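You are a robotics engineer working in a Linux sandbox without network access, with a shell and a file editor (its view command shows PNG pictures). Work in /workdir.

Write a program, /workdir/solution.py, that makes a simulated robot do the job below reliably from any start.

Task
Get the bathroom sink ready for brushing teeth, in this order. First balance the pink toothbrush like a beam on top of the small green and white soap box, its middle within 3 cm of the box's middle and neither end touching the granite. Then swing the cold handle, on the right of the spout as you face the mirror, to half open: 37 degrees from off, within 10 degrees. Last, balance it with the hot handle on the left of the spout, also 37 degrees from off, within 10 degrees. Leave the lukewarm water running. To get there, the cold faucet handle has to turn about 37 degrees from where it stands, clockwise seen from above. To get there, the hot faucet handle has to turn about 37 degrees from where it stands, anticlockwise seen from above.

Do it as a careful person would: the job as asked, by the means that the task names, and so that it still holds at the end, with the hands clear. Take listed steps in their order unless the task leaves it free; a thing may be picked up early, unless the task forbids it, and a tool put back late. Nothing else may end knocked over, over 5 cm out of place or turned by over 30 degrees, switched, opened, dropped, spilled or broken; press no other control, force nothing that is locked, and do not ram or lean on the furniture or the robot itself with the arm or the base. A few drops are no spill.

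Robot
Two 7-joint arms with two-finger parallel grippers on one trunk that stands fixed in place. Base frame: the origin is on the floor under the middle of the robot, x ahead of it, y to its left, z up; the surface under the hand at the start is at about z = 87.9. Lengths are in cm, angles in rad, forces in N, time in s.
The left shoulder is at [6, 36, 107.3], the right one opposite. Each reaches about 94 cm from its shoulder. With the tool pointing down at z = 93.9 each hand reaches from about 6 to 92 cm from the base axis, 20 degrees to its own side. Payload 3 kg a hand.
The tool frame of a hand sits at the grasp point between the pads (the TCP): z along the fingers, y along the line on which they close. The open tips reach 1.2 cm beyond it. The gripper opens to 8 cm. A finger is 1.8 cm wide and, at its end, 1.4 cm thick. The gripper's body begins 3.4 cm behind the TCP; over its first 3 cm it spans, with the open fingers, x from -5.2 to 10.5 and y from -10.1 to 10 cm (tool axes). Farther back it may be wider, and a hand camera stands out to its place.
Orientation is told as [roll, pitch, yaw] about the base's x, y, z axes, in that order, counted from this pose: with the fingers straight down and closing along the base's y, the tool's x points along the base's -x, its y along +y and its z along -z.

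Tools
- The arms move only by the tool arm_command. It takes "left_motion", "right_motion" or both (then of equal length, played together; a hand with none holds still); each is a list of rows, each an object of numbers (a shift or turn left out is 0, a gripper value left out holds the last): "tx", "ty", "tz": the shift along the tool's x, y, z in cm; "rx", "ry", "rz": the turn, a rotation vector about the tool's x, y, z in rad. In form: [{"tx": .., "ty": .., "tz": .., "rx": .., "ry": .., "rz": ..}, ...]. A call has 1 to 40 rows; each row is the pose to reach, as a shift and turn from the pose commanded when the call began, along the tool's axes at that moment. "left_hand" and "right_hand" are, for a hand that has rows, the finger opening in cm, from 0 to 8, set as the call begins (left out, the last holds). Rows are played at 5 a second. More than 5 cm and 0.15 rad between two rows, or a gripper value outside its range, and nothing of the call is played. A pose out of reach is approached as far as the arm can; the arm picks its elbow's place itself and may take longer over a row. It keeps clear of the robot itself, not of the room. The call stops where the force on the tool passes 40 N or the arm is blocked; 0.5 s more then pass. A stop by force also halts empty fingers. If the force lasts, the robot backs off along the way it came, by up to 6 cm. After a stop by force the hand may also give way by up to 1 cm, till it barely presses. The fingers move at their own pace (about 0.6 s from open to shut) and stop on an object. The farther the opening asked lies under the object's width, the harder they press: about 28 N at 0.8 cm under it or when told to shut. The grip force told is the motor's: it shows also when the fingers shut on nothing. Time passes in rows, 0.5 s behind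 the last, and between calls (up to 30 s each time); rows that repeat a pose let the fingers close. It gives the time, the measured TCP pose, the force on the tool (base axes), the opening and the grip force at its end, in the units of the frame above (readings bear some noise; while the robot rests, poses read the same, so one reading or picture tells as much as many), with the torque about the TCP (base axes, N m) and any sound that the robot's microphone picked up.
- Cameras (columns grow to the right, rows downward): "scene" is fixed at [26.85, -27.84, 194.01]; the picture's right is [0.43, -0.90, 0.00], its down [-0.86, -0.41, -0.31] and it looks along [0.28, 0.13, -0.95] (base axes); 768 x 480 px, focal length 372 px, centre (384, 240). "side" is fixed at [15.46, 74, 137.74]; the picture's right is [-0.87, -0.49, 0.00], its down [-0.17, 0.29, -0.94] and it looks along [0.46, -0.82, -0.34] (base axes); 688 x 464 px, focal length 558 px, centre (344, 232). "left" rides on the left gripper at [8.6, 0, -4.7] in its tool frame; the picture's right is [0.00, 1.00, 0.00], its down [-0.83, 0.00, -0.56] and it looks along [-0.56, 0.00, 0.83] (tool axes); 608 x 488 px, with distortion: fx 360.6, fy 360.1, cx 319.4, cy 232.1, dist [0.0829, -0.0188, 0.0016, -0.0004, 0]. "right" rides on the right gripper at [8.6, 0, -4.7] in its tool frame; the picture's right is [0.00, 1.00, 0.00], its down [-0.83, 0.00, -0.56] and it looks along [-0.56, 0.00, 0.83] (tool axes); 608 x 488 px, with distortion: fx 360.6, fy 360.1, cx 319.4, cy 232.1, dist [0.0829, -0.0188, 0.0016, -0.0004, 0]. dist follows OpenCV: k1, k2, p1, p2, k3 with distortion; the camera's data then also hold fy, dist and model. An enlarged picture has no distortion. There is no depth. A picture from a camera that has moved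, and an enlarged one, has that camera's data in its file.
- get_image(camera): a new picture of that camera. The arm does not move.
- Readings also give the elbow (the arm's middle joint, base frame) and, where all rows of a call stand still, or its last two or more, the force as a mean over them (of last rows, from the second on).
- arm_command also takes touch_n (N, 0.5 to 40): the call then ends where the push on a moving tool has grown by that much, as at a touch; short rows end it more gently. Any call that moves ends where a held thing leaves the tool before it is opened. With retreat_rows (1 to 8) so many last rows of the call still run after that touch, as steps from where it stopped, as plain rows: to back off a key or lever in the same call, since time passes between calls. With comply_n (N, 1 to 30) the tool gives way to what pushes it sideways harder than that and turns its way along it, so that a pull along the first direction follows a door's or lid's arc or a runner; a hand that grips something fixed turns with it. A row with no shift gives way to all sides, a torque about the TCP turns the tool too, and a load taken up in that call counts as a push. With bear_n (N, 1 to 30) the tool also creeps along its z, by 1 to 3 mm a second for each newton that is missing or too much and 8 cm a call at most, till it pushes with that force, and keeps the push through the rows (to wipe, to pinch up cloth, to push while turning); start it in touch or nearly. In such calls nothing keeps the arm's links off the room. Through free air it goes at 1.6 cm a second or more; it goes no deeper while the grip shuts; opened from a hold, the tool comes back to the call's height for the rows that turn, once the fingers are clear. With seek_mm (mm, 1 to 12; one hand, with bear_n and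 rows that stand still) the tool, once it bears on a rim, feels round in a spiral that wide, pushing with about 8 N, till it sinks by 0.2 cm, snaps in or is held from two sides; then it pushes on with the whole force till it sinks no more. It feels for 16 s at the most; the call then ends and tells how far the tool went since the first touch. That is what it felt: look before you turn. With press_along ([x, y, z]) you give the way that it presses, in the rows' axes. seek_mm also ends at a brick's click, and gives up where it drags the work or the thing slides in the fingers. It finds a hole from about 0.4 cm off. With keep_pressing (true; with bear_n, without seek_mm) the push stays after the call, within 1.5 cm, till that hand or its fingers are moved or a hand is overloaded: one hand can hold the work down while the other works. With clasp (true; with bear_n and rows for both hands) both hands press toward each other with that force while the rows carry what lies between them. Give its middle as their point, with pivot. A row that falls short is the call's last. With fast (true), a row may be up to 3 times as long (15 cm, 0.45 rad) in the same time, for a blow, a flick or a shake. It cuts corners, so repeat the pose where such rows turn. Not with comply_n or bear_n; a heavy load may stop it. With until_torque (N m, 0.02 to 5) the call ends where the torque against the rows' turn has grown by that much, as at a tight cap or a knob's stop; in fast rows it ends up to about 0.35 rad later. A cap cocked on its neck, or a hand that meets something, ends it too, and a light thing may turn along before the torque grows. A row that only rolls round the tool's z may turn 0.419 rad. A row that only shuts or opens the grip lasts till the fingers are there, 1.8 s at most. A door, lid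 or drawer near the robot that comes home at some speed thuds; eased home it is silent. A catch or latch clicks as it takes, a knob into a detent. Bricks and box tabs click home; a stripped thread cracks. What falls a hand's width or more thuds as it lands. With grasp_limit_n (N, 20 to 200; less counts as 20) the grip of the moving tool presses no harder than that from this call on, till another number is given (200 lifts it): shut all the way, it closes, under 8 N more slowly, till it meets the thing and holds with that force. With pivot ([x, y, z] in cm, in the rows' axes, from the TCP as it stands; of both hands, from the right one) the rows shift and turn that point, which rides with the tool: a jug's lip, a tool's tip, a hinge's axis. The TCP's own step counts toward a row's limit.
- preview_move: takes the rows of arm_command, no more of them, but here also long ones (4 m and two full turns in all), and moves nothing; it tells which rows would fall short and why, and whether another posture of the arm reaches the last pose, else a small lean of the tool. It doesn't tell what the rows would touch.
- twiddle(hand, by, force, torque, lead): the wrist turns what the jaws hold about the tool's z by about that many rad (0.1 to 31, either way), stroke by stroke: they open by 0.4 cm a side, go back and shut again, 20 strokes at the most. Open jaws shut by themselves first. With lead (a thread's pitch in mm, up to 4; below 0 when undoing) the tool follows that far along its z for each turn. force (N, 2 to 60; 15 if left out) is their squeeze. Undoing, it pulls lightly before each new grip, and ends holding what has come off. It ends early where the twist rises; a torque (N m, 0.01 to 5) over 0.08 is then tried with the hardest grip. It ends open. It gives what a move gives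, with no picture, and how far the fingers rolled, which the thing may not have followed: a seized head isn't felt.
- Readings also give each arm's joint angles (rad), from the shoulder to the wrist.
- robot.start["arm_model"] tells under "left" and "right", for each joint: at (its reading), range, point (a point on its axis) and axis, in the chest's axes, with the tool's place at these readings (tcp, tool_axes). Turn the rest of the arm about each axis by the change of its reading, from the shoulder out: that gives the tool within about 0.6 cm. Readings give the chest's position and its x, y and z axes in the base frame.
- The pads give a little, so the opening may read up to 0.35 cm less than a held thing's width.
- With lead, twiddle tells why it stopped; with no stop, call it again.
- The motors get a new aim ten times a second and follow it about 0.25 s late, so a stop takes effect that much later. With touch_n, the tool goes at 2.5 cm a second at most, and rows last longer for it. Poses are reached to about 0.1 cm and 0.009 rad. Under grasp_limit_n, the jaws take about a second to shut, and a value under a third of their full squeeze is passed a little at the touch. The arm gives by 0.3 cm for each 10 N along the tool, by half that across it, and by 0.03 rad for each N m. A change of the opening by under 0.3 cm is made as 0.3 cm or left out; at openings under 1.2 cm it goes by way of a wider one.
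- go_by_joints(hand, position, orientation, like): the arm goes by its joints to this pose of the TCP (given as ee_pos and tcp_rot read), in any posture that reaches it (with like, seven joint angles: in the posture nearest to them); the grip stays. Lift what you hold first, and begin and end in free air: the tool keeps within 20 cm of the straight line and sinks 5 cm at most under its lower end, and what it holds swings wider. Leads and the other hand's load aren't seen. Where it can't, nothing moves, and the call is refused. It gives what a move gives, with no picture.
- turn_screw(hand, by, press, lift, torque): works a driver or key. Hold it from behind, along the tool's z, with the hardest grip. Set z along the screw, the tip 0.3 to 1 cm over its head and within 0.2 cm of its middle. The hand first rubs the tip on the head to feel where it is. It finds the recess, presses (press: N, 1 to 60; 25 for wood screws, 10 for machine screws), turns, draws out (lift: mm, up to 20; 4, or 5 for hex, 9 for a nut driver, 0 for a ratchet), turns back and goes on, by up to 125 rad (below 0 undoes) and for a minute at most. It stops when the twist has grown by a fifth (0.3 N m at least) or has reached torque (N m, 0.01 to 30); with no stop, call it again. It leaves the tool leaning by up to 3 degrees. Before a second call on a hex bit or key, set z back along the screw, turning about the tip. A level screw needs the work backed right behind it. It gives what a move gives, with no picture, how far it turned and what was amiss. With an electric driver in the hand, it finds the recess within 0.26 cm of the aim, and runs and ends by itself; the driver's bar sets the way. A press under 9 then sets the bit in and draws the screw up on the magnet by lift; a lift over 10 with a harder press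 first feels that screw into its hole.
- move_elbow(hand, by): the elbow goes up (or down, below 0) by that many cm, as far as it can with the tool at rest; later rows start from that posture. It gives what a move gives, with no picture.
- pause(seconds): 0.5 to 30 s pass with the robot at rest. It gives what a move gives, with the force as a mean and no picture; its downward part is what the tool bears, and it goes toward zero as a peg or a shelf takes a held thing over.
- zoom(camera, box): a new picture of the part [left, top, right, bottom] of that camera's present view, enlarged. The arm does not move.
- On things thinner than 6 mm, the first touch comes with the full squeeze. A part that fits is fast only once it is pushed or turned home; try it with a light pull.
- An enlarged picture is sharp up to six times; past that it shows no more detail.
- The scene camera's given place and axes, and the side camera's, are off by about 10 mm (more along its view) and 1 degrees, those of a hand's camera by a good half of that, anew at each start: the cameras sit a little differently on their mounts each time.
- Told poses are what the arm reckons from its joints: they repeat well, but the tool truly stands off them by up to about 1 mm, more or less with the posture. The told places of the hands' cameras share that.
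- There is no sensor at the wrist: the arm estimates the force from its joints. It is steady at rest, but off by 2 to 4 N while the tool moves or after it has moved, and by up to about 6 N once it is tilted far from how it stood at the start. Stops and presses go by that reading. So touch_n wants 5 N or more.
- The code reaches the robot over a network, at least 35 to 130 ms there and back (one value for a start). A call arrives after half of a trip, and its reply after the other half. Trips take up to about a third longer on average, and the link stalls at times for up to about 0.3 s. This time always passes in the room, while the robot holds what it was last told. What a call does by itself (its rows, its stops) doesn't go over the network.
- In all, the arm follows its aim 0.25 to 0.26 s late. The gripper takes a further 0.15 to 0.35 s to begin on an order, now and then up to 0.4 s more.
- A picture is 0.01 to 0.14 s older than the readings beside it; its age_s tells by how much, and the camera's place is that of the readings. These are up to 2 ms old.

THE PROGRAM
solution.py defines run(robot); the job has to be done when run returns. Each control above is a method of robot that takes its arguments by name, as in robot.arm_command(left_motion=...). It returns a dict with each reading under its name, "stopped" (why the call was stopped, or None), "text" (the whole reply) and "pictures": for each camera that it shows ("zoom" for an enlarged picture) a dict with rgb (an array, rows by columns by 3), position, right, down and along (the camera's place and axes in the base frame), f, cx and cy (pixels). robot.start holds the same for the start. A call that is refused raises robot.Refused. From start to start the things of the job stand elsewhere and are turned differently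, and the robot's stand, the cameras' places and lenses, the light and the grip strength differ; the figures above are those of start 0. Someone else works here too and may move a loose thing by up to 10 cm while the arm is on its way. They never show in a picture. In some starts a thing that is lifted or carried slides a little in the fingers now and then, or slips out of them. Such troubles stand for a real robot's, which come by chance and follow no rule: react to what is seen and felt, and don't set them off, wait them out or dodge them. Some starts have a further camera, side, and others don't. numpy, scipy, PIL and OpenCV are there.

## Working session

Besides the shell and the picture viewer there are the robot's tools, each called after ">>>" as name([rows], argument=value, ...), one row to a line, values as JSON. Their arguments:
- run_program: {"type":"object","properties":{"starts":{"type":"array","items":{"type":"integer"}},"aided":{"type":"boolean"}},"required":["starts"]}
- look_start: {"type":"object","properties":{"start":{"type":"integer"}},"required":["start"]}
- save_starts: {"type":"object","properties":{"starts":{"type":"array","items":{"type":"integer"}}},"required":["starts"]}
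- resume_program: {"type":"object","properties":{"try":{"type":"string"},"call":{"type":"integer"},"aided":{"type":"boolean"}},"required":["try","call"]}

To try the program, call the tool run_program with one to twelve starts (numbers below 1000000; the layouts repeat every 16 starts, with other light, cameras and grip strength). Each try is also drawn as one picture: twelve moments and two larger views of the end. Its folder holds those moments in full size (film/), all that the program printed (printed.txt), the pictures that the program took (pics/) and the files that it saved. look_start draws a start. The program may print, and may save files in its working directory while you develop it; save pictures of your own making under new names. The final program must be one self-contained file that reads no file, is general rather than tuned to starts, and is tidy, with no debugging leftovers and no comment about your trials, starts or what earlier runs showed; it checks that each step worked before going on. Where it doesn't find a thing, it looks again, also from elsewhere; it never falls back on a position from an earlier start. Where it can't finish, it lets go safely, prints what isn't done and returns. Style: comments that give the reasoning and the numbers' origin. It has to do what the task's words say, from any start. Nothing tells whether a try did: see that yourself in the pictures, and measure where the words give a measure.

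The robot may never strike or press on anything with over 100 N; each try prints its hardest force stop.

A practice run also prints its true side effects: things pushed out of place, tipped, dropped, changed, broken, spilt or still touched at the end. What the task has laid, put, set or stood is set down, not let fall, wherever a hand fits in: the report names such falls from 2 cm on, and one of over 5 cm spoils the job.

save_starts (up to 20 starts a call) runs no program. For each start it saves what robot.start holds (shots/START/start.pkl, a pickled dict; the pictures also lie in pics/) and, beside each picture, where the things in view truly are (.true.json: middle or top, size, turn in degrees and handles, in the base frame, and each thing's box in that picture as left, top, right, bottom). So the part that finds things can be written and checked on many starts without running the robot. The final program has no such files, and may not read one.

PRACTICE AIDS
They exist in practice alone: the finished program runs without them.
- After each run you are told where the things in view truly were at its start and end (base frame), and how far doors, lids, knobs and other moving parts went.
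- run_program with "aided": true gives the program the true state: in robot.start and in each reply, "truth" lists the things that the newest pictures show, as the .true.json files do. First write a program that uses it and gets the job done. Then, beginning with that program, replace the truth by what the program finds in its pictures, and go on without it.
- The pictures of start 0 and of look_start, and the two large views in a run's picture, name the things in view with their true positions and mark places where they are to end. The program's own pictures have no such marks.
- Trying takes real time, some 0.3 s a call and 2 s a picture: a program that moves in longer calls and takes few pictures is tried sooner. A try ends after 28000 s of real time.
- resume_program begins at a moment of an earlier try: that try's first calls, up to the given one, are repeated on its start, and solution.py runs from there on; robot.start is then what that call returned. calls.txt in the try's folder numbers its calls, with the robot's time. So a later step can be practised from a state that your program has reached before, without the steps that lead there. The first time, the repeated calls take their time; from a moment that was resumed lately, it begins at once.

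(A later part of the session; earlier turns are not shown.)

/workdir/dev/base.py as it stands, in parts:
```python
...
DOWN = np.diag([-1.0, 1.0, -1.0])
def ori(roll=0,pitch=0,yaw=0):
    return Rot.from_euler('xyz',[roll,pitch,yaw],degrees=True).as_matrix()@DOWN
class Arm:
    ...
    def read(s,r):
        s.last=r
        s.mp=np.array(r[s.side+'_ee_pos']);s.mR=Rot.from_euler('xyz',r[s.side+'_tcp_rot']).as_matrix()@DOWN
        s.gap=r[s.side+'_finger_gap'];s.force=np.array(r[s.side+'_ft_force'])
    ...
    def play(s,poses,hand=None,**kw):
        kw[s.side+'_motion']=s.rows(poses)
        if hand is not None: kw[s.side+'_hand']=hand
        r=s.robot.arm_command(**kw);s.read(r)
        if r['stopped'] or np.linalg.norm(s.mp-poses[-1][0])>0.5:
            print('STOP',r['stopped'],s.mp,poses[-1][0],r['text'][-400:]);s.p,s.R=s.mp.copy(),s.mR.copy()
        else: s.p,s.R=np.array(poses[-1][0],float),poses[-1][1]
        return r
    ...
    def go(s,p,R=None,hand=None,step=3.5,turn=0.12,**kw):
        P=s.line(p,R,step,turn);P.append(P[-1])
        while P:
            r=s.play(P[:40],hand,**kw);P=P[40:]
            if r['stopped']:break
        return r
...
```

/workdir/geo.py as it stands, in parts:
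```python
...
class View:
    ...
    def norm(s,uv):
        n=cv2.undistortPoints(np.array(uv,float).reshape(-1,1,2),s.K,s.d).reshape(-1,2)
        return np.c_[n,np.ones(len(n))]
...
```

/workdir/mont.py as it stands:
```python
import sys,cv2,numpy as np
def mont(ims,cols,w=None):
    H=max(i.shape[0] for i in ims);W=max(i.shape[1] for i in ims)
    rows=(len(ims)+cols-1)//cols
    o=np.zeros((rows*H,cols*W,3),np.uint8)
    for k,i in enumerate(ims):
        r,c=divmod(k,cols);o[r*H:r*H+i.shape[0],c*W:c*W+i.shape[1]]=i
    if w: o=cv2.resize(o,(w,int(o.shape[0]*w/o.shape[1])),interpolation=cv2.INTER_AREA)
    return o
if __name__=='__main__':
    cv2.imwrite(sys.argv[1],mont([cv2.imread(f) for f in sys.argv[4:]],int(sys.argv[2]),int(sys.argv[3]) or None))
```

```bash
cd /workdir; cat > dev/ex3.py <<'E'
def Rz(a): return Rot.from_euler('z',a,degrees=True).as_matrix()
def att(tilt,az,spin):
    lean=np.array([np.cos(np.radians(az)),np.sin(np.radians(az)),0])
    return Rot.from_rotvec(np.cross([0,0,1],lean)*np.radians(tilt)).as_matrix()@Rz(spin)@DOWN
def pose2(s,R,r,a,g,fs,gap):
    along=Rz(s*a)@np.array([-.08,s,0]);along/=np.linalg.norm(along)
    c=Rz(s*a)@np.array([-.075*r,s*r,9.7])+[0,5.2*s,0]
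    n=np.cross(along,R[:,2]);sn=np.linalg.norm(n);n/=sn;n*=np.sign(n@(Rz(s*a)@[1,0,0]))
    hy,cy=(1.45,0) if fs==0 else (.72,fs*(g/2+.72))
    sup=.9*abs(n@R[:,0])+hy*abs(n@R[:,1])
    return c+n*(sup+.55+gap)-R[:,1]*cy
def run(robot):
    L=Arm(robot,'left');R=Arm(robot,'right');log=[];T={}
    def snap(a,tag):
        r=robot.get_image(camera=a.side)
        for t in r['truth']:T[t['name']]=t
        log.append(dict(tag=tag,pic=r['pictures'][a.side],p=a.mp,R=a.mR,q=a.last[a.side+'_joint angles'],gap=a.gap,T=dict(T)))
    for t in robot.start['truth']:T[t['name']]=t
    F=(np.array(T['cold faucet handle']['pivot'])+T['hot faucet handle']['pivot'])/2;F[2]=87.9;wall=F[0]+5.2
    try:
        y=R.p[1];R.go([*R.p[:2],125]);L.go([*L.p[:2],125])
        for k,(x,dy,p,yw) in enumerate([(36,0,10,0),(46,-12,-12,-25),(40,-24,4,25),(wall-22,-32,15,0),(wall-22,-10,15,0),(wall-48,-22,12,0)]):
            R.go([x,y+dy,125],ori(0,p,yw));snap(R,f'r{k}')
        b=np.array(T['bar soap box']['centre'])
        R.go([b[0]-10,b[1],114],ori());snap(R,'box')
        g=np.array(T['pink toothbrush']['centre']);g[2]=87.9
        R.go(g+[-2,0,16],ori(0,10,0),hand=4);snap(R,'b0')
        g=np.array(T['pink toothbrush']['centre']);g[2]=87.9;g[0]+=.5
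        R.go(g+[-2,0,6],ori(0,-12,0));snap(R,'b1')
        g=np.array(T['pink toothbrush']['centre']);g[2]=87.9;g[0]+=.5
        R.go(g+[0,0,4]);R.go(g+[0,0,1.55],step=1.2);snap(R,'b2')
        r=R.play([(R.p,R.R)]*5,hand=0);print('grip',R.gap,r['right_finger_force'],R.force);snap(R,'b3')
        R.go(g+[0,0,6.5],step=1.5);snap(R,'b4');print(R.gap,T['pink toothbrush'])
        b=np.array(T['bar soap box']['centre']);d=b-g;d[2]=0;d/=np.linalg.norm(d);yaw=np.clip(np.degrees(np.arctan2(d[1],d[0])),-20,20)
        p=b-d*14;p[2]=87.9+7.5
        R.go(p,ori(0,-12,yaw),step=2);snap(R,'b5');print(R.gap,T['pink toothbrush'])
        b=np.array(T['bar soap box']['centre']);p=b-d*2;p[2]=87.9+7.5
        if p[0]+9.5<wall:
            R.go(p,step=2);snap(R,'b6');print(R.gap,T['pink toothbrush'])
            p[2]=87.9+3.2+1.65;R.go(p,step=1,touch_n=6);print('F',R.force)
        else:
            R.go(g+[0,0,7],ori(0,-12,0),step=2);R.go(g+[0,0,1.65],step=1)
        R.play([(R.p,R.R)]*5,hand=4);R.go(R.p+[0,0,5],step=1.5);R.go(R.p+[-4,0,12],ori());snap(R,'b7');print(T['pink toothbrush'],T['bar soap box'])
        R.go([R.p[0],R.p[1],125]);R.go([35,y-15,125])
        y=L.p[1]
        for k,(x,dy,p,yw) in enumerate([(36,0,10,0),(46,4,-12,-25),(42,-10,4,25)]):
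            L.go([x,y+dy,125],ori(0,p,yw));snap(L,f'l{k}')
        def look(tag):
            for k,v in enumerate((-6,6)):
                L.go(F+[-9,v,28],ori(),hand=8);snap(L,f'{tag}{k}')
            print(tag,T['cold faucet handle']['now'],T['hot faucet handle']['now'])
        look('fa')
        for s,A,g,fs,up,tag in((-1,att(42,142,84),8,-1,[-.9,.35,1],'fb'),(1,ori(0,-25,0),0,0,[-.4,0,1],'fc')):
            up=np.array(up)/np.linalg.norm(up)
            p=F+pose2(s,A,4.9,0,g,fs,.6)
            r=L.go(p+up*22,A,hand=g);print(tag,'q',r['left_joint angles'],r['left_elbow'],'F0',L.force)
            L.go(p+up*6,step=2.5);r=L.go(p,step=1,touch_n=8);print(' q',r['left_joint angles'],r['left_elbow'],'F0',L.force,L.mp-p)
            if r['stopped']:
                L.go(L.p+up*15);continue
            P=[(F+pose2(s,A,4.9,a,g,fs,0),A) for a in np.linspace(0,37,10)]
            r=L.play(P+P[-1:]);print(' F',L.force,r['left_moment'],L.mp-P[-1][0])
            p=F+pose2(s,A,4.9,37,g,fs,.7);L.go(p,step=.4);L.go(p+up*6,step=1.5);L.go(p+up*22)
            look(tag)
    finally:
        pickle.dump(log,open('log.pkl','wb'))
E
cat dev/base.py dev/ex3.py > solution.py
```

```text
(no output)
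```

>>> run_program(starts=[1], aided=true)

```text
start 1: the program ran to its end; ended at 92 s after 70 calls; force stops 0; side effects: none; picture: runs/006_start1/film.png
truly, at the start (base frame, cm): pink toothbrush middle [44.5, -35.9, 88.6], turned 180.0 degrees; bar soap box middle [58.9, -34.6, 89.5], turned 98.0 degrees; cold faucet handle middle [72.7, 21.2, 94.4], turned to 0.0 degrees (shut 0.0, open 75.0); hot faucet handle middle [72.7, 34.0, 94.4], turned to 0.0 degrees (shut 0.0, open 75.0); bathroom spray trigger middle [59.4, 56.7, 108.7], turned to -0.0 degrees (shut 0.0, open 22.0); lilac soap pump middle [73.4, 2.9, 104.4], slid to -0.0 (shut 0.0, open 1.3); tall plastic cup middle [66.5, -7.6, 96.3], turned -125.0 degrees; blue soap pump middle [69.8, 12.1, 107.2], slid to -0.0 (shut 0.0, open 1.3); glass spray trigger middle [71.2, 61.4, 111.5], turned to -0.0 degrees (shut 0.0, open 22.0); lilac soap bottle middle [74.0, 2.4, 94.7], turned -130.0 degrees; bathroom spray middle [61.3, 60.0, 100.9], turned -30.0 degrees; sink drain lift rod middle [75.9, 27.6, 95.1], slid to -0.0 (shut 0.0, open 2.4); blue soap bottle middle [70.2, 11.5, 96.1], turned -145.0 degrees; wipes tub middle [50.8, 67.7, 98.4], turned -80.0 degrees; glass spray middle [72.4, 65.0, 102.3], turned -20.0 degrees; orange washcloth middle [38.5, -12.3, 89.0], its own corners [[47.5, -2.1, 88.2], [45.9, -1.8, 88.7], [45.9, -1.5, 89.3], [47.6, -3.7, 89.7]], 27% lying open
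truly, at the end (base frame, cm): pink toothbrush middle [56.4, -34.9, 91.8], turned -175.0 degrees; bar soap box middle [58.9, -34.6, 89.5], turned 98.0 degrees; cold faucet handle middle [72.0, 21.5, 94.4], turned to 38.0 degrees (shut 0.0, open 75.0); hot faucet handle middle [72.0, 33.7, 94.4], turned to 37.1 degrees (shut 0.0, open 75.0); blue soap pump middle [69.8, 12.1, 107.2], slid to -0.0 (shut 0.0, open 1.3); sink drain lift rod middle [75.9, 27.6, 95.1], slid to -0.0 (shut 0.0, open 2.4); blue soap bottle middle [70.2, 11.5, 96.1], turned -145.0 degrees; bathroom spray middle [61.3, 60.0, 100.9], turned -30.0 degrees; lilac soap pump middle [73.4, 2.9, 104.4], slid to -0.0 (shut 0.0, open 1.3); glass spray middle [72.4, 65.0, 102.3], turned -20.0 degrees; orange washcloth middle [38.5, -12.3, 89.0], its own corners [[47.5, -2.1, 88.2], [45.9, -1.8, 88.7], [45.9, -1.5, 89.3], [47.6, -3.7, 89.7]], 27% lying open; lilac soap bottle middle [74.0, 2.4, 94.7], turned -130.0 degrees; mini hair clip middle [55.0, -9.4, 88.4], turned -170.0 degrees; mini hair clip jaw middle [55.0, -9.0, 88.4], turned to -0.0 degrees (shut 0.0, open 55.0); mini hair clip jaw middle [51.5, -4.2, 88.4], turned to -0.0 degrees (shut 0.0, open 55.0); pop-up stopper middle [52.7, 28.0, 72.5], slid to 0.0 (shut 0.0, open 1.2)
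truly, parts that move: cold faucet handle turns from 0 (shut) to 75 (open) degrees: 0 at the start, 0 to 38 on the way, 38 at the end; hot faucet handle turns from 0 (shut) to 75 (open) degrees: 0 at the start, 0 to 37.1 on the way, 37.1 at the end; bathroom spray trigger turns from 0 (shut) to 22 (open) degrees: -0 at the start, -0 to -0 on the way, -0 at the end; lilac soap pump slides from 0 (shut) to 13 (open) mm: -0 at the start, -0 to -0 on the way, -0 at the end; blue soap pump slides from 0 (shut) to 13 (open) mm: -0 at the start, -0 to -0 on the way, -0 at the end; glass spray trigger turns from 0 (shut) to 22 (open) degrees: -0 at the start, -0 to -0 on the way, -0 at the end; sink drain lift rod slides from 0 (shut) to 24 (open) mm: -0 at the start, -0 to -0 on the way, -0 at the end; mini hair clip jaw turns from 0 (shut) to 55 (open) degrees: -0 at the start, -0 to -0 on the way, -0 at the end
grip 1.2 28.6 [ 2.5 -0.1  0.7]
1.2 {'name': 'pink toothbrush', 'centre': [44.5, -35.9, 93.6], 'size': [18.2, 1.3, 1.5], 'yaw': 180.0, 'tilt': 0, 'foot_top_z': [92.8, 94.3]}
1.2 {'name': 'pink toothbrush', 'centre': [44.4, -35.9, 94.6], 'size': [18.2, 1.3, 1.5], 'yaw': -175.0, 'tilt': 0, 'foot_top_z': [93.8, 95.3]}
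1.2 {'name': 'pink toothbrush', 'centre': [56.4, -34.8, 94.6], 'size': [18.2, 1.3, 1.5], 'yaw': -175.0, 'tilt': 0, 'foot_top_z': [93.8, 95.4]}
F [ 0.9  1.1 -0.6]
{'name': 'pink toothbrush', 'centre': [56.4, -34.9, 91.8], 'size': [18.2, 1.3, 1.5], 'yaw': -175.0, 'tilt': 0, 'foot_top_z': [91.1, 92.6]} {'name': 'bar soap box', 'centre': [58.9, -34.6, 89.5], 'size': [9.0, 6.0, 3.2], 'yaw': 98.0, 'tilt': 0, 'foot_top_z': [87.9, 91.1]}
fa 0.0 0.0
fb q [0.016, -0.36, 0.243, 2.522, 0.932, 0.428, 0.983] [2.31, 34.09, 139.71] F0 [ 1.2 -1.1  0.3]
 q [0.091, 0.363, 0.279, 2.051, 1.25, 0.136, 0.585] [24.4, 32.09, 134.0] F0 [ 0.6 -1.9 -0.9] [-0.01908397  0.0744533  -0.00806923]
 F [ 0.2 -0.6  1.9] [0.21, -0.04, 0.09] [0.02598803 0.038146   0.01280205]
fb 38.0 0.0
fc q [-0.173, -0.113, 0.133, 2.039, 0.042, 0.782, -0.063] [10.7, 35.69, 139.6] F0 [-0.3 -1.1 -1.2]
 q [-0.18, 0.346, 0.152, 1.997, -0.093, 0.37, 0.03] [24.3, 37.99, 134.31] F0 [ 0.3 -0.1 -0.6] [ 0.00177992  0.06434239 -0.05730417]
 F [ 1.6 -0.5 -1.4] [-0.04, -0.14, 0.07] [ 0.00670479  0.14452571 -0.00143971]
fc 38.0 37.1
```

View /workdir/runs/006_start1/film.png

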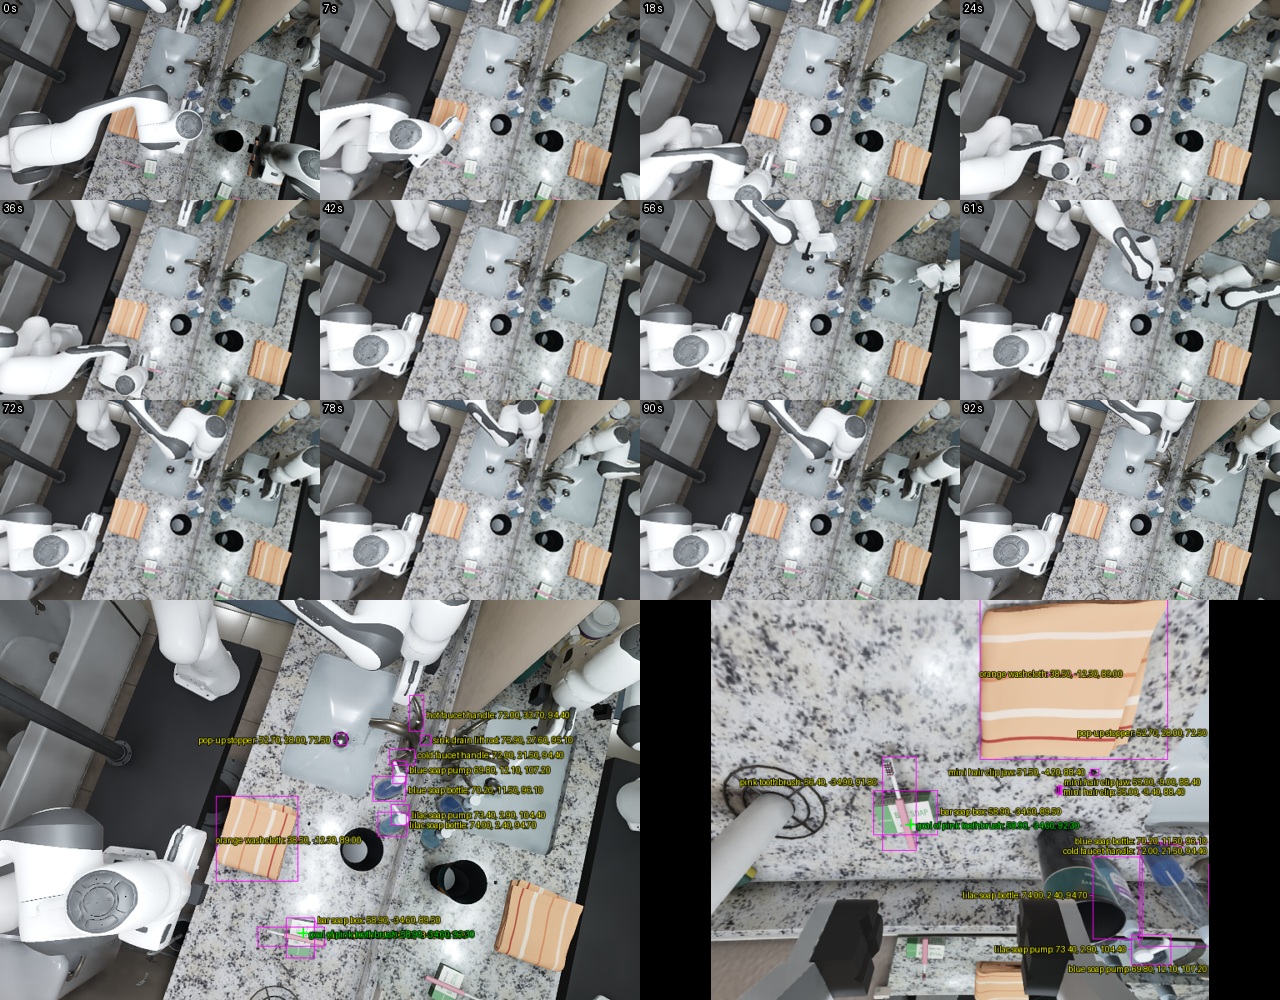

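```bash
cd /workdir; python3 - <<'E'
import pickle,cv2
from mont import mont
L=pickle.load(open('runs/006_start1/log.pkl','rb'))
print([l['tag'] for l in L])
cv2.imwrite('v/a.png',mont([l['pic']['rgb'][...,::-1] for l in L],5,1900))
E
```

```text
['r0', 'r1', 'r2', 'r3', 'r4', 'r5', 'box', 'b0', 'b1', 'b2', 'b3', 'b4', 'b5', 'b6', 'b7', 'l0', 'l1', 'l2', 'fa0', 'fa1', 'fb0', 'fb1', 'fc0', 'fc1']
```

View /workdir/v/a.png

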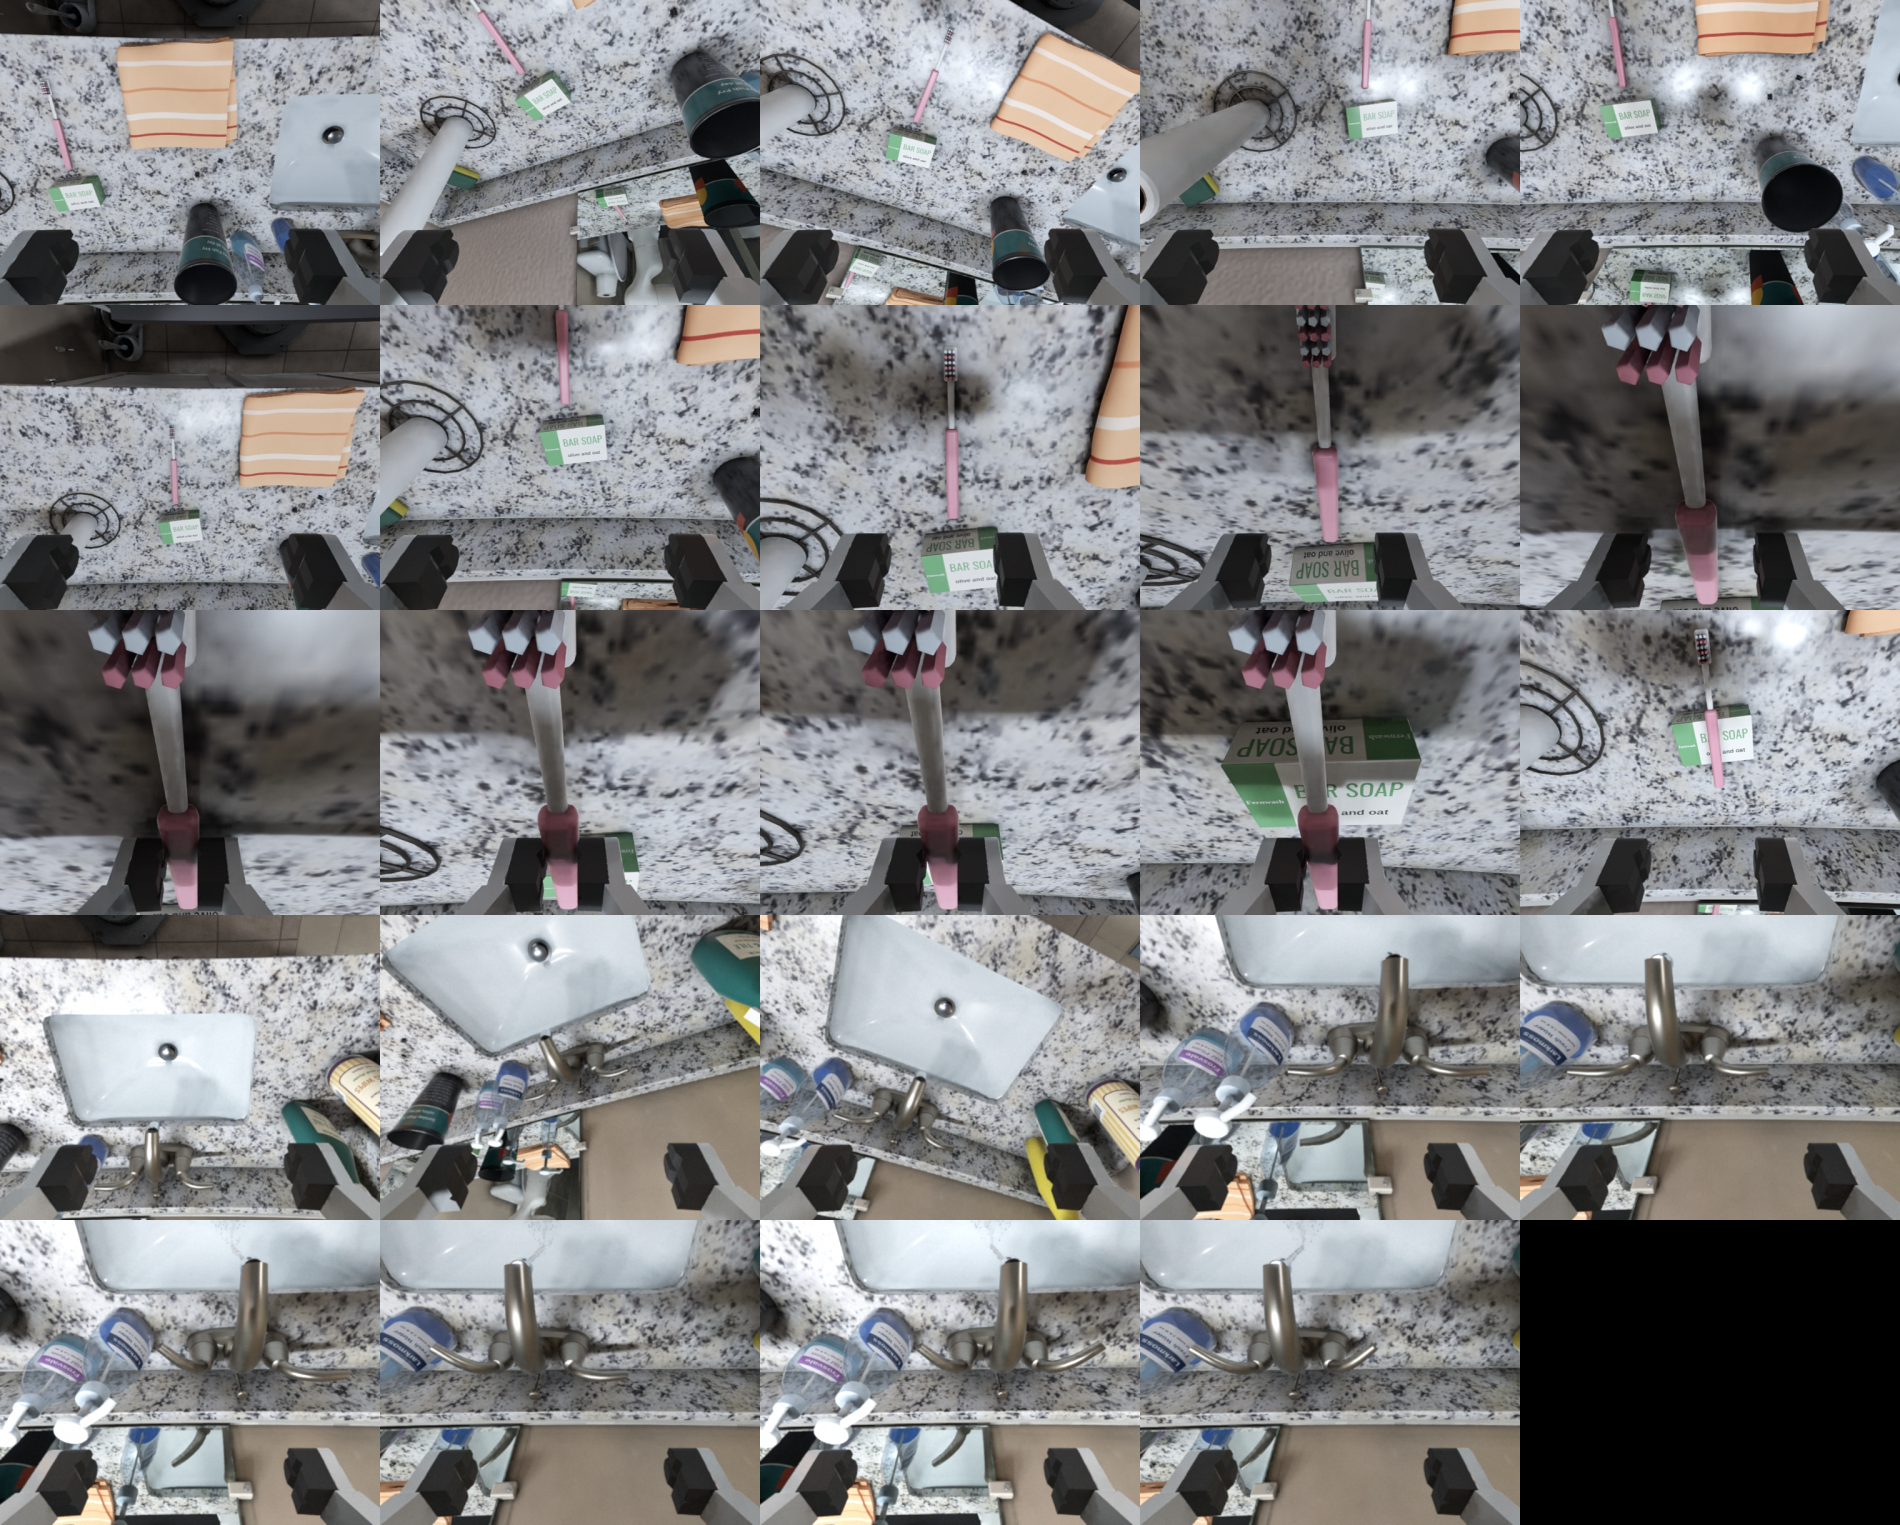

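```bash
cd /workdir; python3 - <<'E'
s=open('dev/ex3.py').read()
s=s.replace("print(R.gap,T['pink toothbrush'])","print(R.gap,S('pink toothbrush'))").replace("print(T['pink toothbrush'],T['bar soap box'])","print(S('pink toothbrush'),S('bar soap box'))")
s=s.replace("    def snap(a,tag):","    def S(n):return T[n]['centre'],T[n]['yaw'],T[n]['tilt']\n    def snap(a,tag):")
s=s.replace(";print(tag,'q',r['left_joint angles'],r['left_elbow'],'F0',L.force)","").replace("print(' q',r['left_joint angles'],r['left_elbow'],'F0',L.force,L.mp-p)","print(' q',r['left_joint angles'],L.force)").replace("print(' F',L.force,r['left_moment'],L.mp-P[-1][0])","print(' F',L.force)")
open('dev/ex3.py','w').write(s)
E
cat dev/base.py dev/ex3.py > solution.py
```

```text
(no output)
```

>>> run_program(starts=[0,2,5,6,8,10,11,12,13,14], aided=true)

```text
start 0: the program ran to its end; ended at 94 s after 69 calls; force stops 0; side effects: none; picture: runs/007_start0/film.png
truly, at the start (base frame, cm): pink toothbrush middle [45.1, -45.8, 88.6], turned 180.0 degrees; bar soap box middle [76.4, -39.8, 89.5], turned -61.0 degrees; cold faucet handle middle [77.7, 16.2, 94.4], turned to 0.0 degrees (shut 0.0, open 75.0); hot faucet handle middle [77.7, 28.9, 94.4], turned to 0.0 degrees (shut 0.0, open 75.0); orange washcloth middle [43.5, -17.3, 89.0], its own corners [[52.5, -7.1, 88.2], [50.9, -6.8, 88.7], [50.9, -6.5, 89.3], [52.6, -8.7, 89.7]], 27% lying open; bathroom spray trigger middle [64.4, 51.7, 108.7], turned to -0.0 degrees (shut 0.0, open 22.0); mini hair clip middle [60.0, -14.4, 88.4], turned -170.0 degrees; mini hair clip jaw middle [60.0, -14.0, 88.4], turned to -0.0 degrees (shut 0.0, open 55.0); tall plastic cup middle [71.5, -12.6, 96.3], turned -125.0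 degrees; mini hair clip jaw middle [56.5, -9.3, 88.4], turned to -0.0 degrees (shut 0.0, open 55.0); mini hair clip middle [56.9, -9.4, 88.4], turned -110.0 degrees; blue soap pump middle [74.7, 7.1, 107.2], slid to -0.0 (shut 0.0, open 1.3); lilac soap pump middle [78.4, -2.1, 104.4], slid to -0.0 (shut 0.0, open 1.3); sink drain lift rod middle [80.9, 22.6, 95.1], slid to -0.0 (shut 0.0, open 2.4); bathroom spray middle [66.3, 55.0, 100.9], turned -30.0 degrees; blue soap bottle middle [75.2, 6.5, 96.1], turned -145.0 degrees
truly, at the end (base frame, cm): pink toothbrush middle [45.1, -45.7, 88.6], turned 180.0 degrees; bar soap box middle [76.4, -39.8, 89.5], turned -61.0 degrees; cold faucet handle middle [77.1, 16.5, 94.4], turned to 36.0 degrees (shut 0.0, open 75.0); hot faucet handle middle [77.1, 28.7, 94.4], turned to 36.0 degrees (shut 0.0, open 75.0); blue soap pump middle [74.7, 7.1, 107.2], slid to -0.0 (shut 0.0, open 1.3); bathroom spray trigger middle [64.4, 51.7, 108.7], turned to -0.0 degrees (shut 0.0, open 22.0); sink drain lift rod middle [80.9, 22.6, 95.1], slid to -0.0 (shut 0.0, open 2.4); blue soap bottle middle [75.2, 6.5, 96.1], turned -145.0 degrees; bathroom spray middle [66.3, 55.0, 100.9], turned -30.0 degrees; lilac soap pump middle [78.4, -2.1, 104.4], slid to -0.0 (shut 0.0, open 1.3); wipes tub lid middle [55.7, 62.7, 109.4], turned to -0.0 degrees (shut 0.0, open 120.0); glass spray middle [77.4, 60.0, 102.3], turned -20.0 degrees; lilac soap bottle middle [79.0, -2.6, 94.7], turned -130.0 degrees; wipes tub middle [55.8, 62.7, 98.4], turned -80.0 degrees; orange washcloth middle [43.5, -17.3, 89.0], its own corners [[52.5, -7.1, 88.2], [50.9, -6.8, 88.7], [50.9, -6.5, 89.3], [52.6, -8.7, 89.7]], 27% lying open; paper towel roll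 middle [63.4, -61.4, 102.3], turned 180.0 degrees
truly, parts that move: cold faucet handle turns from 0 (shut) to 75 (open) degrees: 0 at the start, 0 to 36 on the way, 36 at the end; hot faucet handle turns from 0 (shut) to 75 (open) degrees: 0 at the start, 0 to 36 on the way, 36 at the end; bathroom spray trigger turns from 0 (shut) to 22 (open) degrees: -0 at the start, -0 to -0 on the way, -0 at the end; mini hair clip jaw turns from 0 (shut) to 55 (open) degrees: -0 at the start, -0 to -0 on the way, -0 at the end; mini hair clip jaw turns from 0 (shut) to 55 (open) degrees: -0 at the start, -0 to -0 on the way, -0 at the end; blue soap pump slides from 0 (shut) to 13 (open) mm: -0 at the start, -0 to -0 on the way, -0 at the end; lilac soap pump slides from 0 (shut) to 13 (open) mm: -0 at the start, -0 to -0 on the way, -0 at the end; sink drain lift rod slides from 0 (shut) to 24 (open) mm: -0 at the start, -0 to -0 on the way, -0 at the end
grip 1.22 28.5 [0.8 0.7 1.7]
1.22 ([45.1, -45.8, 93.6], -180.0, 0)
1.22 ([62.2, -42.5, 94.6], -169.0, 0)
([45.1, -45.7, 88.6], 180.0, 0) ([76.4, -39.8, 89.5], -61.0, 0)
fa 0.0 0.0
 q [0.117, 0.517, 0.297, 1.876, 0.86, 0.105, 0.962] [-0.4 -0.3  0. ]
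 F [ 1.4 -0.5  1.8]
fb 36.0 0.0
 q [-0.152, 0.487, 0.209, 1.78, -0.241, 0.454, 0.209] [-0.1  0.6 -1.7]
 F [ 3.4  0.8 -1.5]
fc 36.0 36.0

start 2: the program ran to its end; ended at 94 s after 70 calls; force stops 0; side effects: none; picture: runs/007_start2/film.png
truly, at the start (base frame, cm): pink toothbrush middle [44.6, -37.9, 88.6], turned 180.0 degrees; bar soap box middle [66.7, -36.9, 89.5], turned -70.0 degrees; cold faucet handle middle [72.7, 11.2, 94.4], turned to 0.0 degrees (shut 0.0, open 75.0); hot faucet handle middle [72.7, 24.0, 94.4], turned to 0.0 degrees (shut 0.0, open 75.0); lilac soap pump middle [73.4, -7.1, 104.4], slid to -0.0 (shut 0.0, open 1.3); tall plastic cup middle [66.5, -17.6, 96.3], turned -125.0 degrees; blue soap pump middle [69.7, 2.1, 107.2], slid to -0.0 (shut 0.0, open 1.3); mini hair clip jaw middle [55.0, -19.0, 88.4], turned to -0.0 degrees (shut 0.0, open 55.0); mini hair clip middle [55.0, -19.4, 88.4], turned -170.0 degrees; mini hair clip middle [51.9, -14.4, 88.4], turned -110.0 degrees; lilac soap bottle middle [74.0, -7.6, 94.7], turned -130.0 degrees; mini hair clip jaw middle [51.5, -14.2, 88.4], turned to -0.0 degrees (shut 0.0, open 55.0); blue soap bottle middle [70.2, 1.5, 96.1], turned -145.0 degrees; sink drain lift rod middle [75.9, 17.6, 95.1], slid to -0.0 (shut 0.0, open 2.4); orange washcloth middle [38.5, -22.3, 89.0], its own corners [[47.5, -12.1, 88.2], [45.9, -11.8, 88.7], [45.9, -11.5, 89.3], [47.6, -13.7, 89.7]], 27% lying open; glass spray trigger middle [71.1, 51.4, 111.5], turned to -0.0 degrees (shut 0.0, open 22.0)
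truly, at the end (base frame, cm): pink toothbrush middle [64.2, -37.4, 91.8], turned -168.0 degrees; bar soap box middle [66.7, -36.9, 89.5], turned -70.0 degrees; cold faucet handle middle [72.1, 11.5, 94.4], turned to 36.5 degrees (shut 0.0, open 75.0); hot faucet handle middle [72.1, 23.7, 94.4], turned to 36.2 degrees (shut 0.0, open 75.0); blue soap pump middle [69.7, 2.1, 107.2], slid to -0.0 (shut 0.0, open 1.3); bathroom spray trigger middle [59.4, 46.7, 108.7], turned to -0.0 degrees (shut 0.0, open 22.0); sink drain lift rod middle [75.9, 17.6, 95.1], slid to -0.0 (shut 0.0, open 2.4); blue soap bottle middle [70.2, 1.5, 96.1], turned -145.0 degrees; bathroom spray middle [61.3, 50.0, 100.9], turned -30.0 degrees; lilac soap pump middle [73.4, -7.1, 104.4], slid to -0.0 (shut 0.0, open 1.3); wipes tub lid middle [50.7, 57.7, 109.4], turned to -0.0 degrees (shut 0.0, open 120.0); orange washcloth middle [38.5, -22.3, 89.0], its own corners [[47.5, -12.1, 88.2], [45.9, -11.8, 88.7], [45.9, -11.5, 89.3], [47.6, -13.7, 89.7]], 27% lying open; glass spray middle [72.4, 55.0, 102.3], turned -20.0 degrees; lilac soap bottle middle [74.0, -7.6, 94.7], turned -130.0 degrees; wipes tub middle [50.8, 57.7, 98.4], turned -80.0 degrees; mini hair clip middle [55.0, -19.4, 88.4], turned -170.0 degrees
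truly, parts that move: cold faucet handle turns from 0 (shut) to 75 (open) degrees: 0 at the start, 0 to 36.5 on the way, 36.5 at the end; hot faucet handle turns from 0 (shut) to 75 (open) degrees: 0 at the start, 0 to 36.2 on the way, 36.2 at the end; lilac soap pump slides from 0 (shut) to 13 (open) mm: -0 at the start, -0 to -0 on the way, -0 at the end; blue soap pump slides from 0 (shut) to 13 (open) mm: -0 at the start, -0 to -0 on the way, -0 at the end; mini hair clip jaw turns from 0 (shut) to 55 (open) degrees: -0 at the start, -0 to -0 on the way, -0 at the end; mini hair clip jaw turns from 0 (shut) to 55 (open) degrees: -0 at the start, -0 to -0 on the way, -0 at the end; sink drain lift rod slides from 0 (shut) to 24 (open) mm: -0 at the start, -0 to -0 on the way, -0 at the end; glass spray trigger turns from 0 (shut) to 22 (open) degrees: -0 at the start, -0 to -0 on the way, -0 at the end
grip 1.22 30.9 [ 0.2  1.9 -0.4]
1.22 ([38.3, -42.7, 93.6], 180.0, 0)
1.22 ([52.5, -39.8, 94.6], -168.0, 0)
1.22 ([64.3, -37.4, 94.6], -168.0, 0)
F [0.5 1.2 0.5]
([64.2, -37.4, 91.8], -168.0, 0) ([66.7, -36.9, 89.5], -70.0, 0)
fa 0.0 0.0
 q [0.159, 0.464, 0.374, 1.997, 0.852, -0.019, 1.04] [-1.2  0.8 -0.2]
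 F [ 1.  -1.5 -0.3]
fb 36.5 0.0
 q [-0.161, 0.368, 0.284, 1.969, -0.36, 0.401, 0.386] [-2.4 -0.1 -0.7]
 F [ 0.4  0.2 -1. ]
fc 36.5 36.2

start 5: the program ran to its end; ended at 92 s after 69 calls; force stops 0; side effects: none; picture: runs/007_start5/film.png
truly, at the start (base frame, cm): pink toothbrush middle [40.4, -43.3, 88.6], turned 180.0 degrees; bar soap box middle [65.6, -51.2, 89.5], turned 171.0 degrees; cold faucet handle middle [67.7, 6.2, 94.4], turned to 0.0 degrees (shut 0.0, open 75.0); hot faucet handle middle [67.7, 19.0, 94.4], turned to 0.0 degrees (shut 0.0, open 75.0); lilac soap pump middle [68.4, -12.1, 104.4], slid to -0.0 (shut 0.0, open 1.3); tall plastic cup middle [61.5, -22.6, 96.3], turned -125.0 degrees; blue soap pump middle [64.7, -2.9, 107.2], slid to -0.0 (shut 0.0, open 1.3); sink drain lift rod middle [70.9, 12.6, 95.1], slid to -0.0 (shut 0.0, open 2.4); lilac soap bottle middle [69.0, -12.6, 94.7], turned -130.0 degrees; bathroom spray trigger middle [54.4, 41.8, 108.7], turned to -0.0 degrees (shut 0.0, open 22.0); blue soap bottle middle [65.2, -3.5, 96.1], turned -145.0 degrees; bathroom spray middle [56.3, 45.0, 100.9], turned -30.0 degrees; glass spray middle [67.4, 50.0, 102.3], turned -20.0 degrees; orange washcloth middle [33.5, -27.3, 89.0], its own corners [[42.5, -17.1, 88.2], [40.9, -16.8, 88.7], [40.9, -16.5, 89.3], [42.6, -18.7, 89.7]], 27% lying open; wipes tub middle [45.8, 52.7, 98.4], turned -80.0 degrees
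truly, at the end (base frame, cm): pink toothbrush middle [40.3, -43.4, 88.6], turned -180.0 degrees; bar soap box middle [65.6, -51.2, 89.5], turned 171.0 degrees; cold faucet handle middle [67.1, 6.5, 94.4], turned to 36.1 degrees (shut 0.0, open 75.0); hot faucet handle middle [67.1, 18.7, 94.4], turned to 34.3 degrees (shut 0.0, open 75.0); blue soap pump middle [64.7, -2.9, 107.2], slid to -0.0 (shut 0.0, open 1.3); bathroom spray trigger middle [54.4, 41.8, 108.7], turned to -0.0 degrees (shut 0.0, open 22.0); sink drain lift rod middle [70.9, 12.6, 95.1], slid to -0.0 (shut 0.0, open 2.4); blue soap bottle middle [65.2, -3.5, 96.1], turned -145.0 degrees; bathroom spray middle [56.3, 45.0, 100.9], turned -30.0 degrees; lilac soap pump middle [68.4, -12.1, 104.4], slid to -0.0 (shut 0.0, open 1.3); orange washcloth middle [33.5, -27.3, 89.0], its own corners [[42.5, -17.1, 88.2], [40.9, -16.8, 88.7], [40.9, -16.5, 89.3], [42.6, -18.7, 89.7]], 27% lying open; glass spray middle [67.4, 50.0, 102.3], turned -20.0 degrees; lilac soap bottle middle [69.0, -12.6, 94.7], turned -130.0 degrees; wipes tub middle [45.8, 52.7, 98.4], turned -80.0 degrees; mini hair clip middle [50.0, -24.4, 88.4], turned -170.0 degrees; mini hair clip jaw middle [50.0, -24.0, 88.4], turned to -0.0 degrees (shut 0.0, open 55.0)
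truly, parts that move: cold faucet handle turns from 0 (shut) to 75 (open) degrees: 0 at the start, 0 to 36.1 on the way, 36.1 at the end; hot faucet handle turns from 0 (shut) to 75 (open) degrees: 0 at the start, 0 to 34.3 on the way, 34.3 at the end; lilac soap pump slides from 0 (shut) to 13 (open) mm: -0 at the start, -0 to -0 on the way, -0 at the end; blue soap pump slides from 0 (shut) to 13 (open) mm: -0 at the start, -0 to -0 on the way, -0 at the end; sink drain lift rod slides from 0 (shut) to 24 (open) mm: -0 at the start, -0 to -0 on the way, -0 at the end; bathroom spray trigger turns from 0 (shut) to 22 (open) degrees: -0 at the start, -0 to -0 on the way, -0 at the end; mini hair clip jaw turns from 0 (shut) to 55 (open) degrees: -0 at the start, -0 to -0 on the way, -0 at the end; mini hair clip jaw turns from 0 (shut) to 55 (open) degrees: -0 at the start, -0 to -0 on the way, -0 at the end
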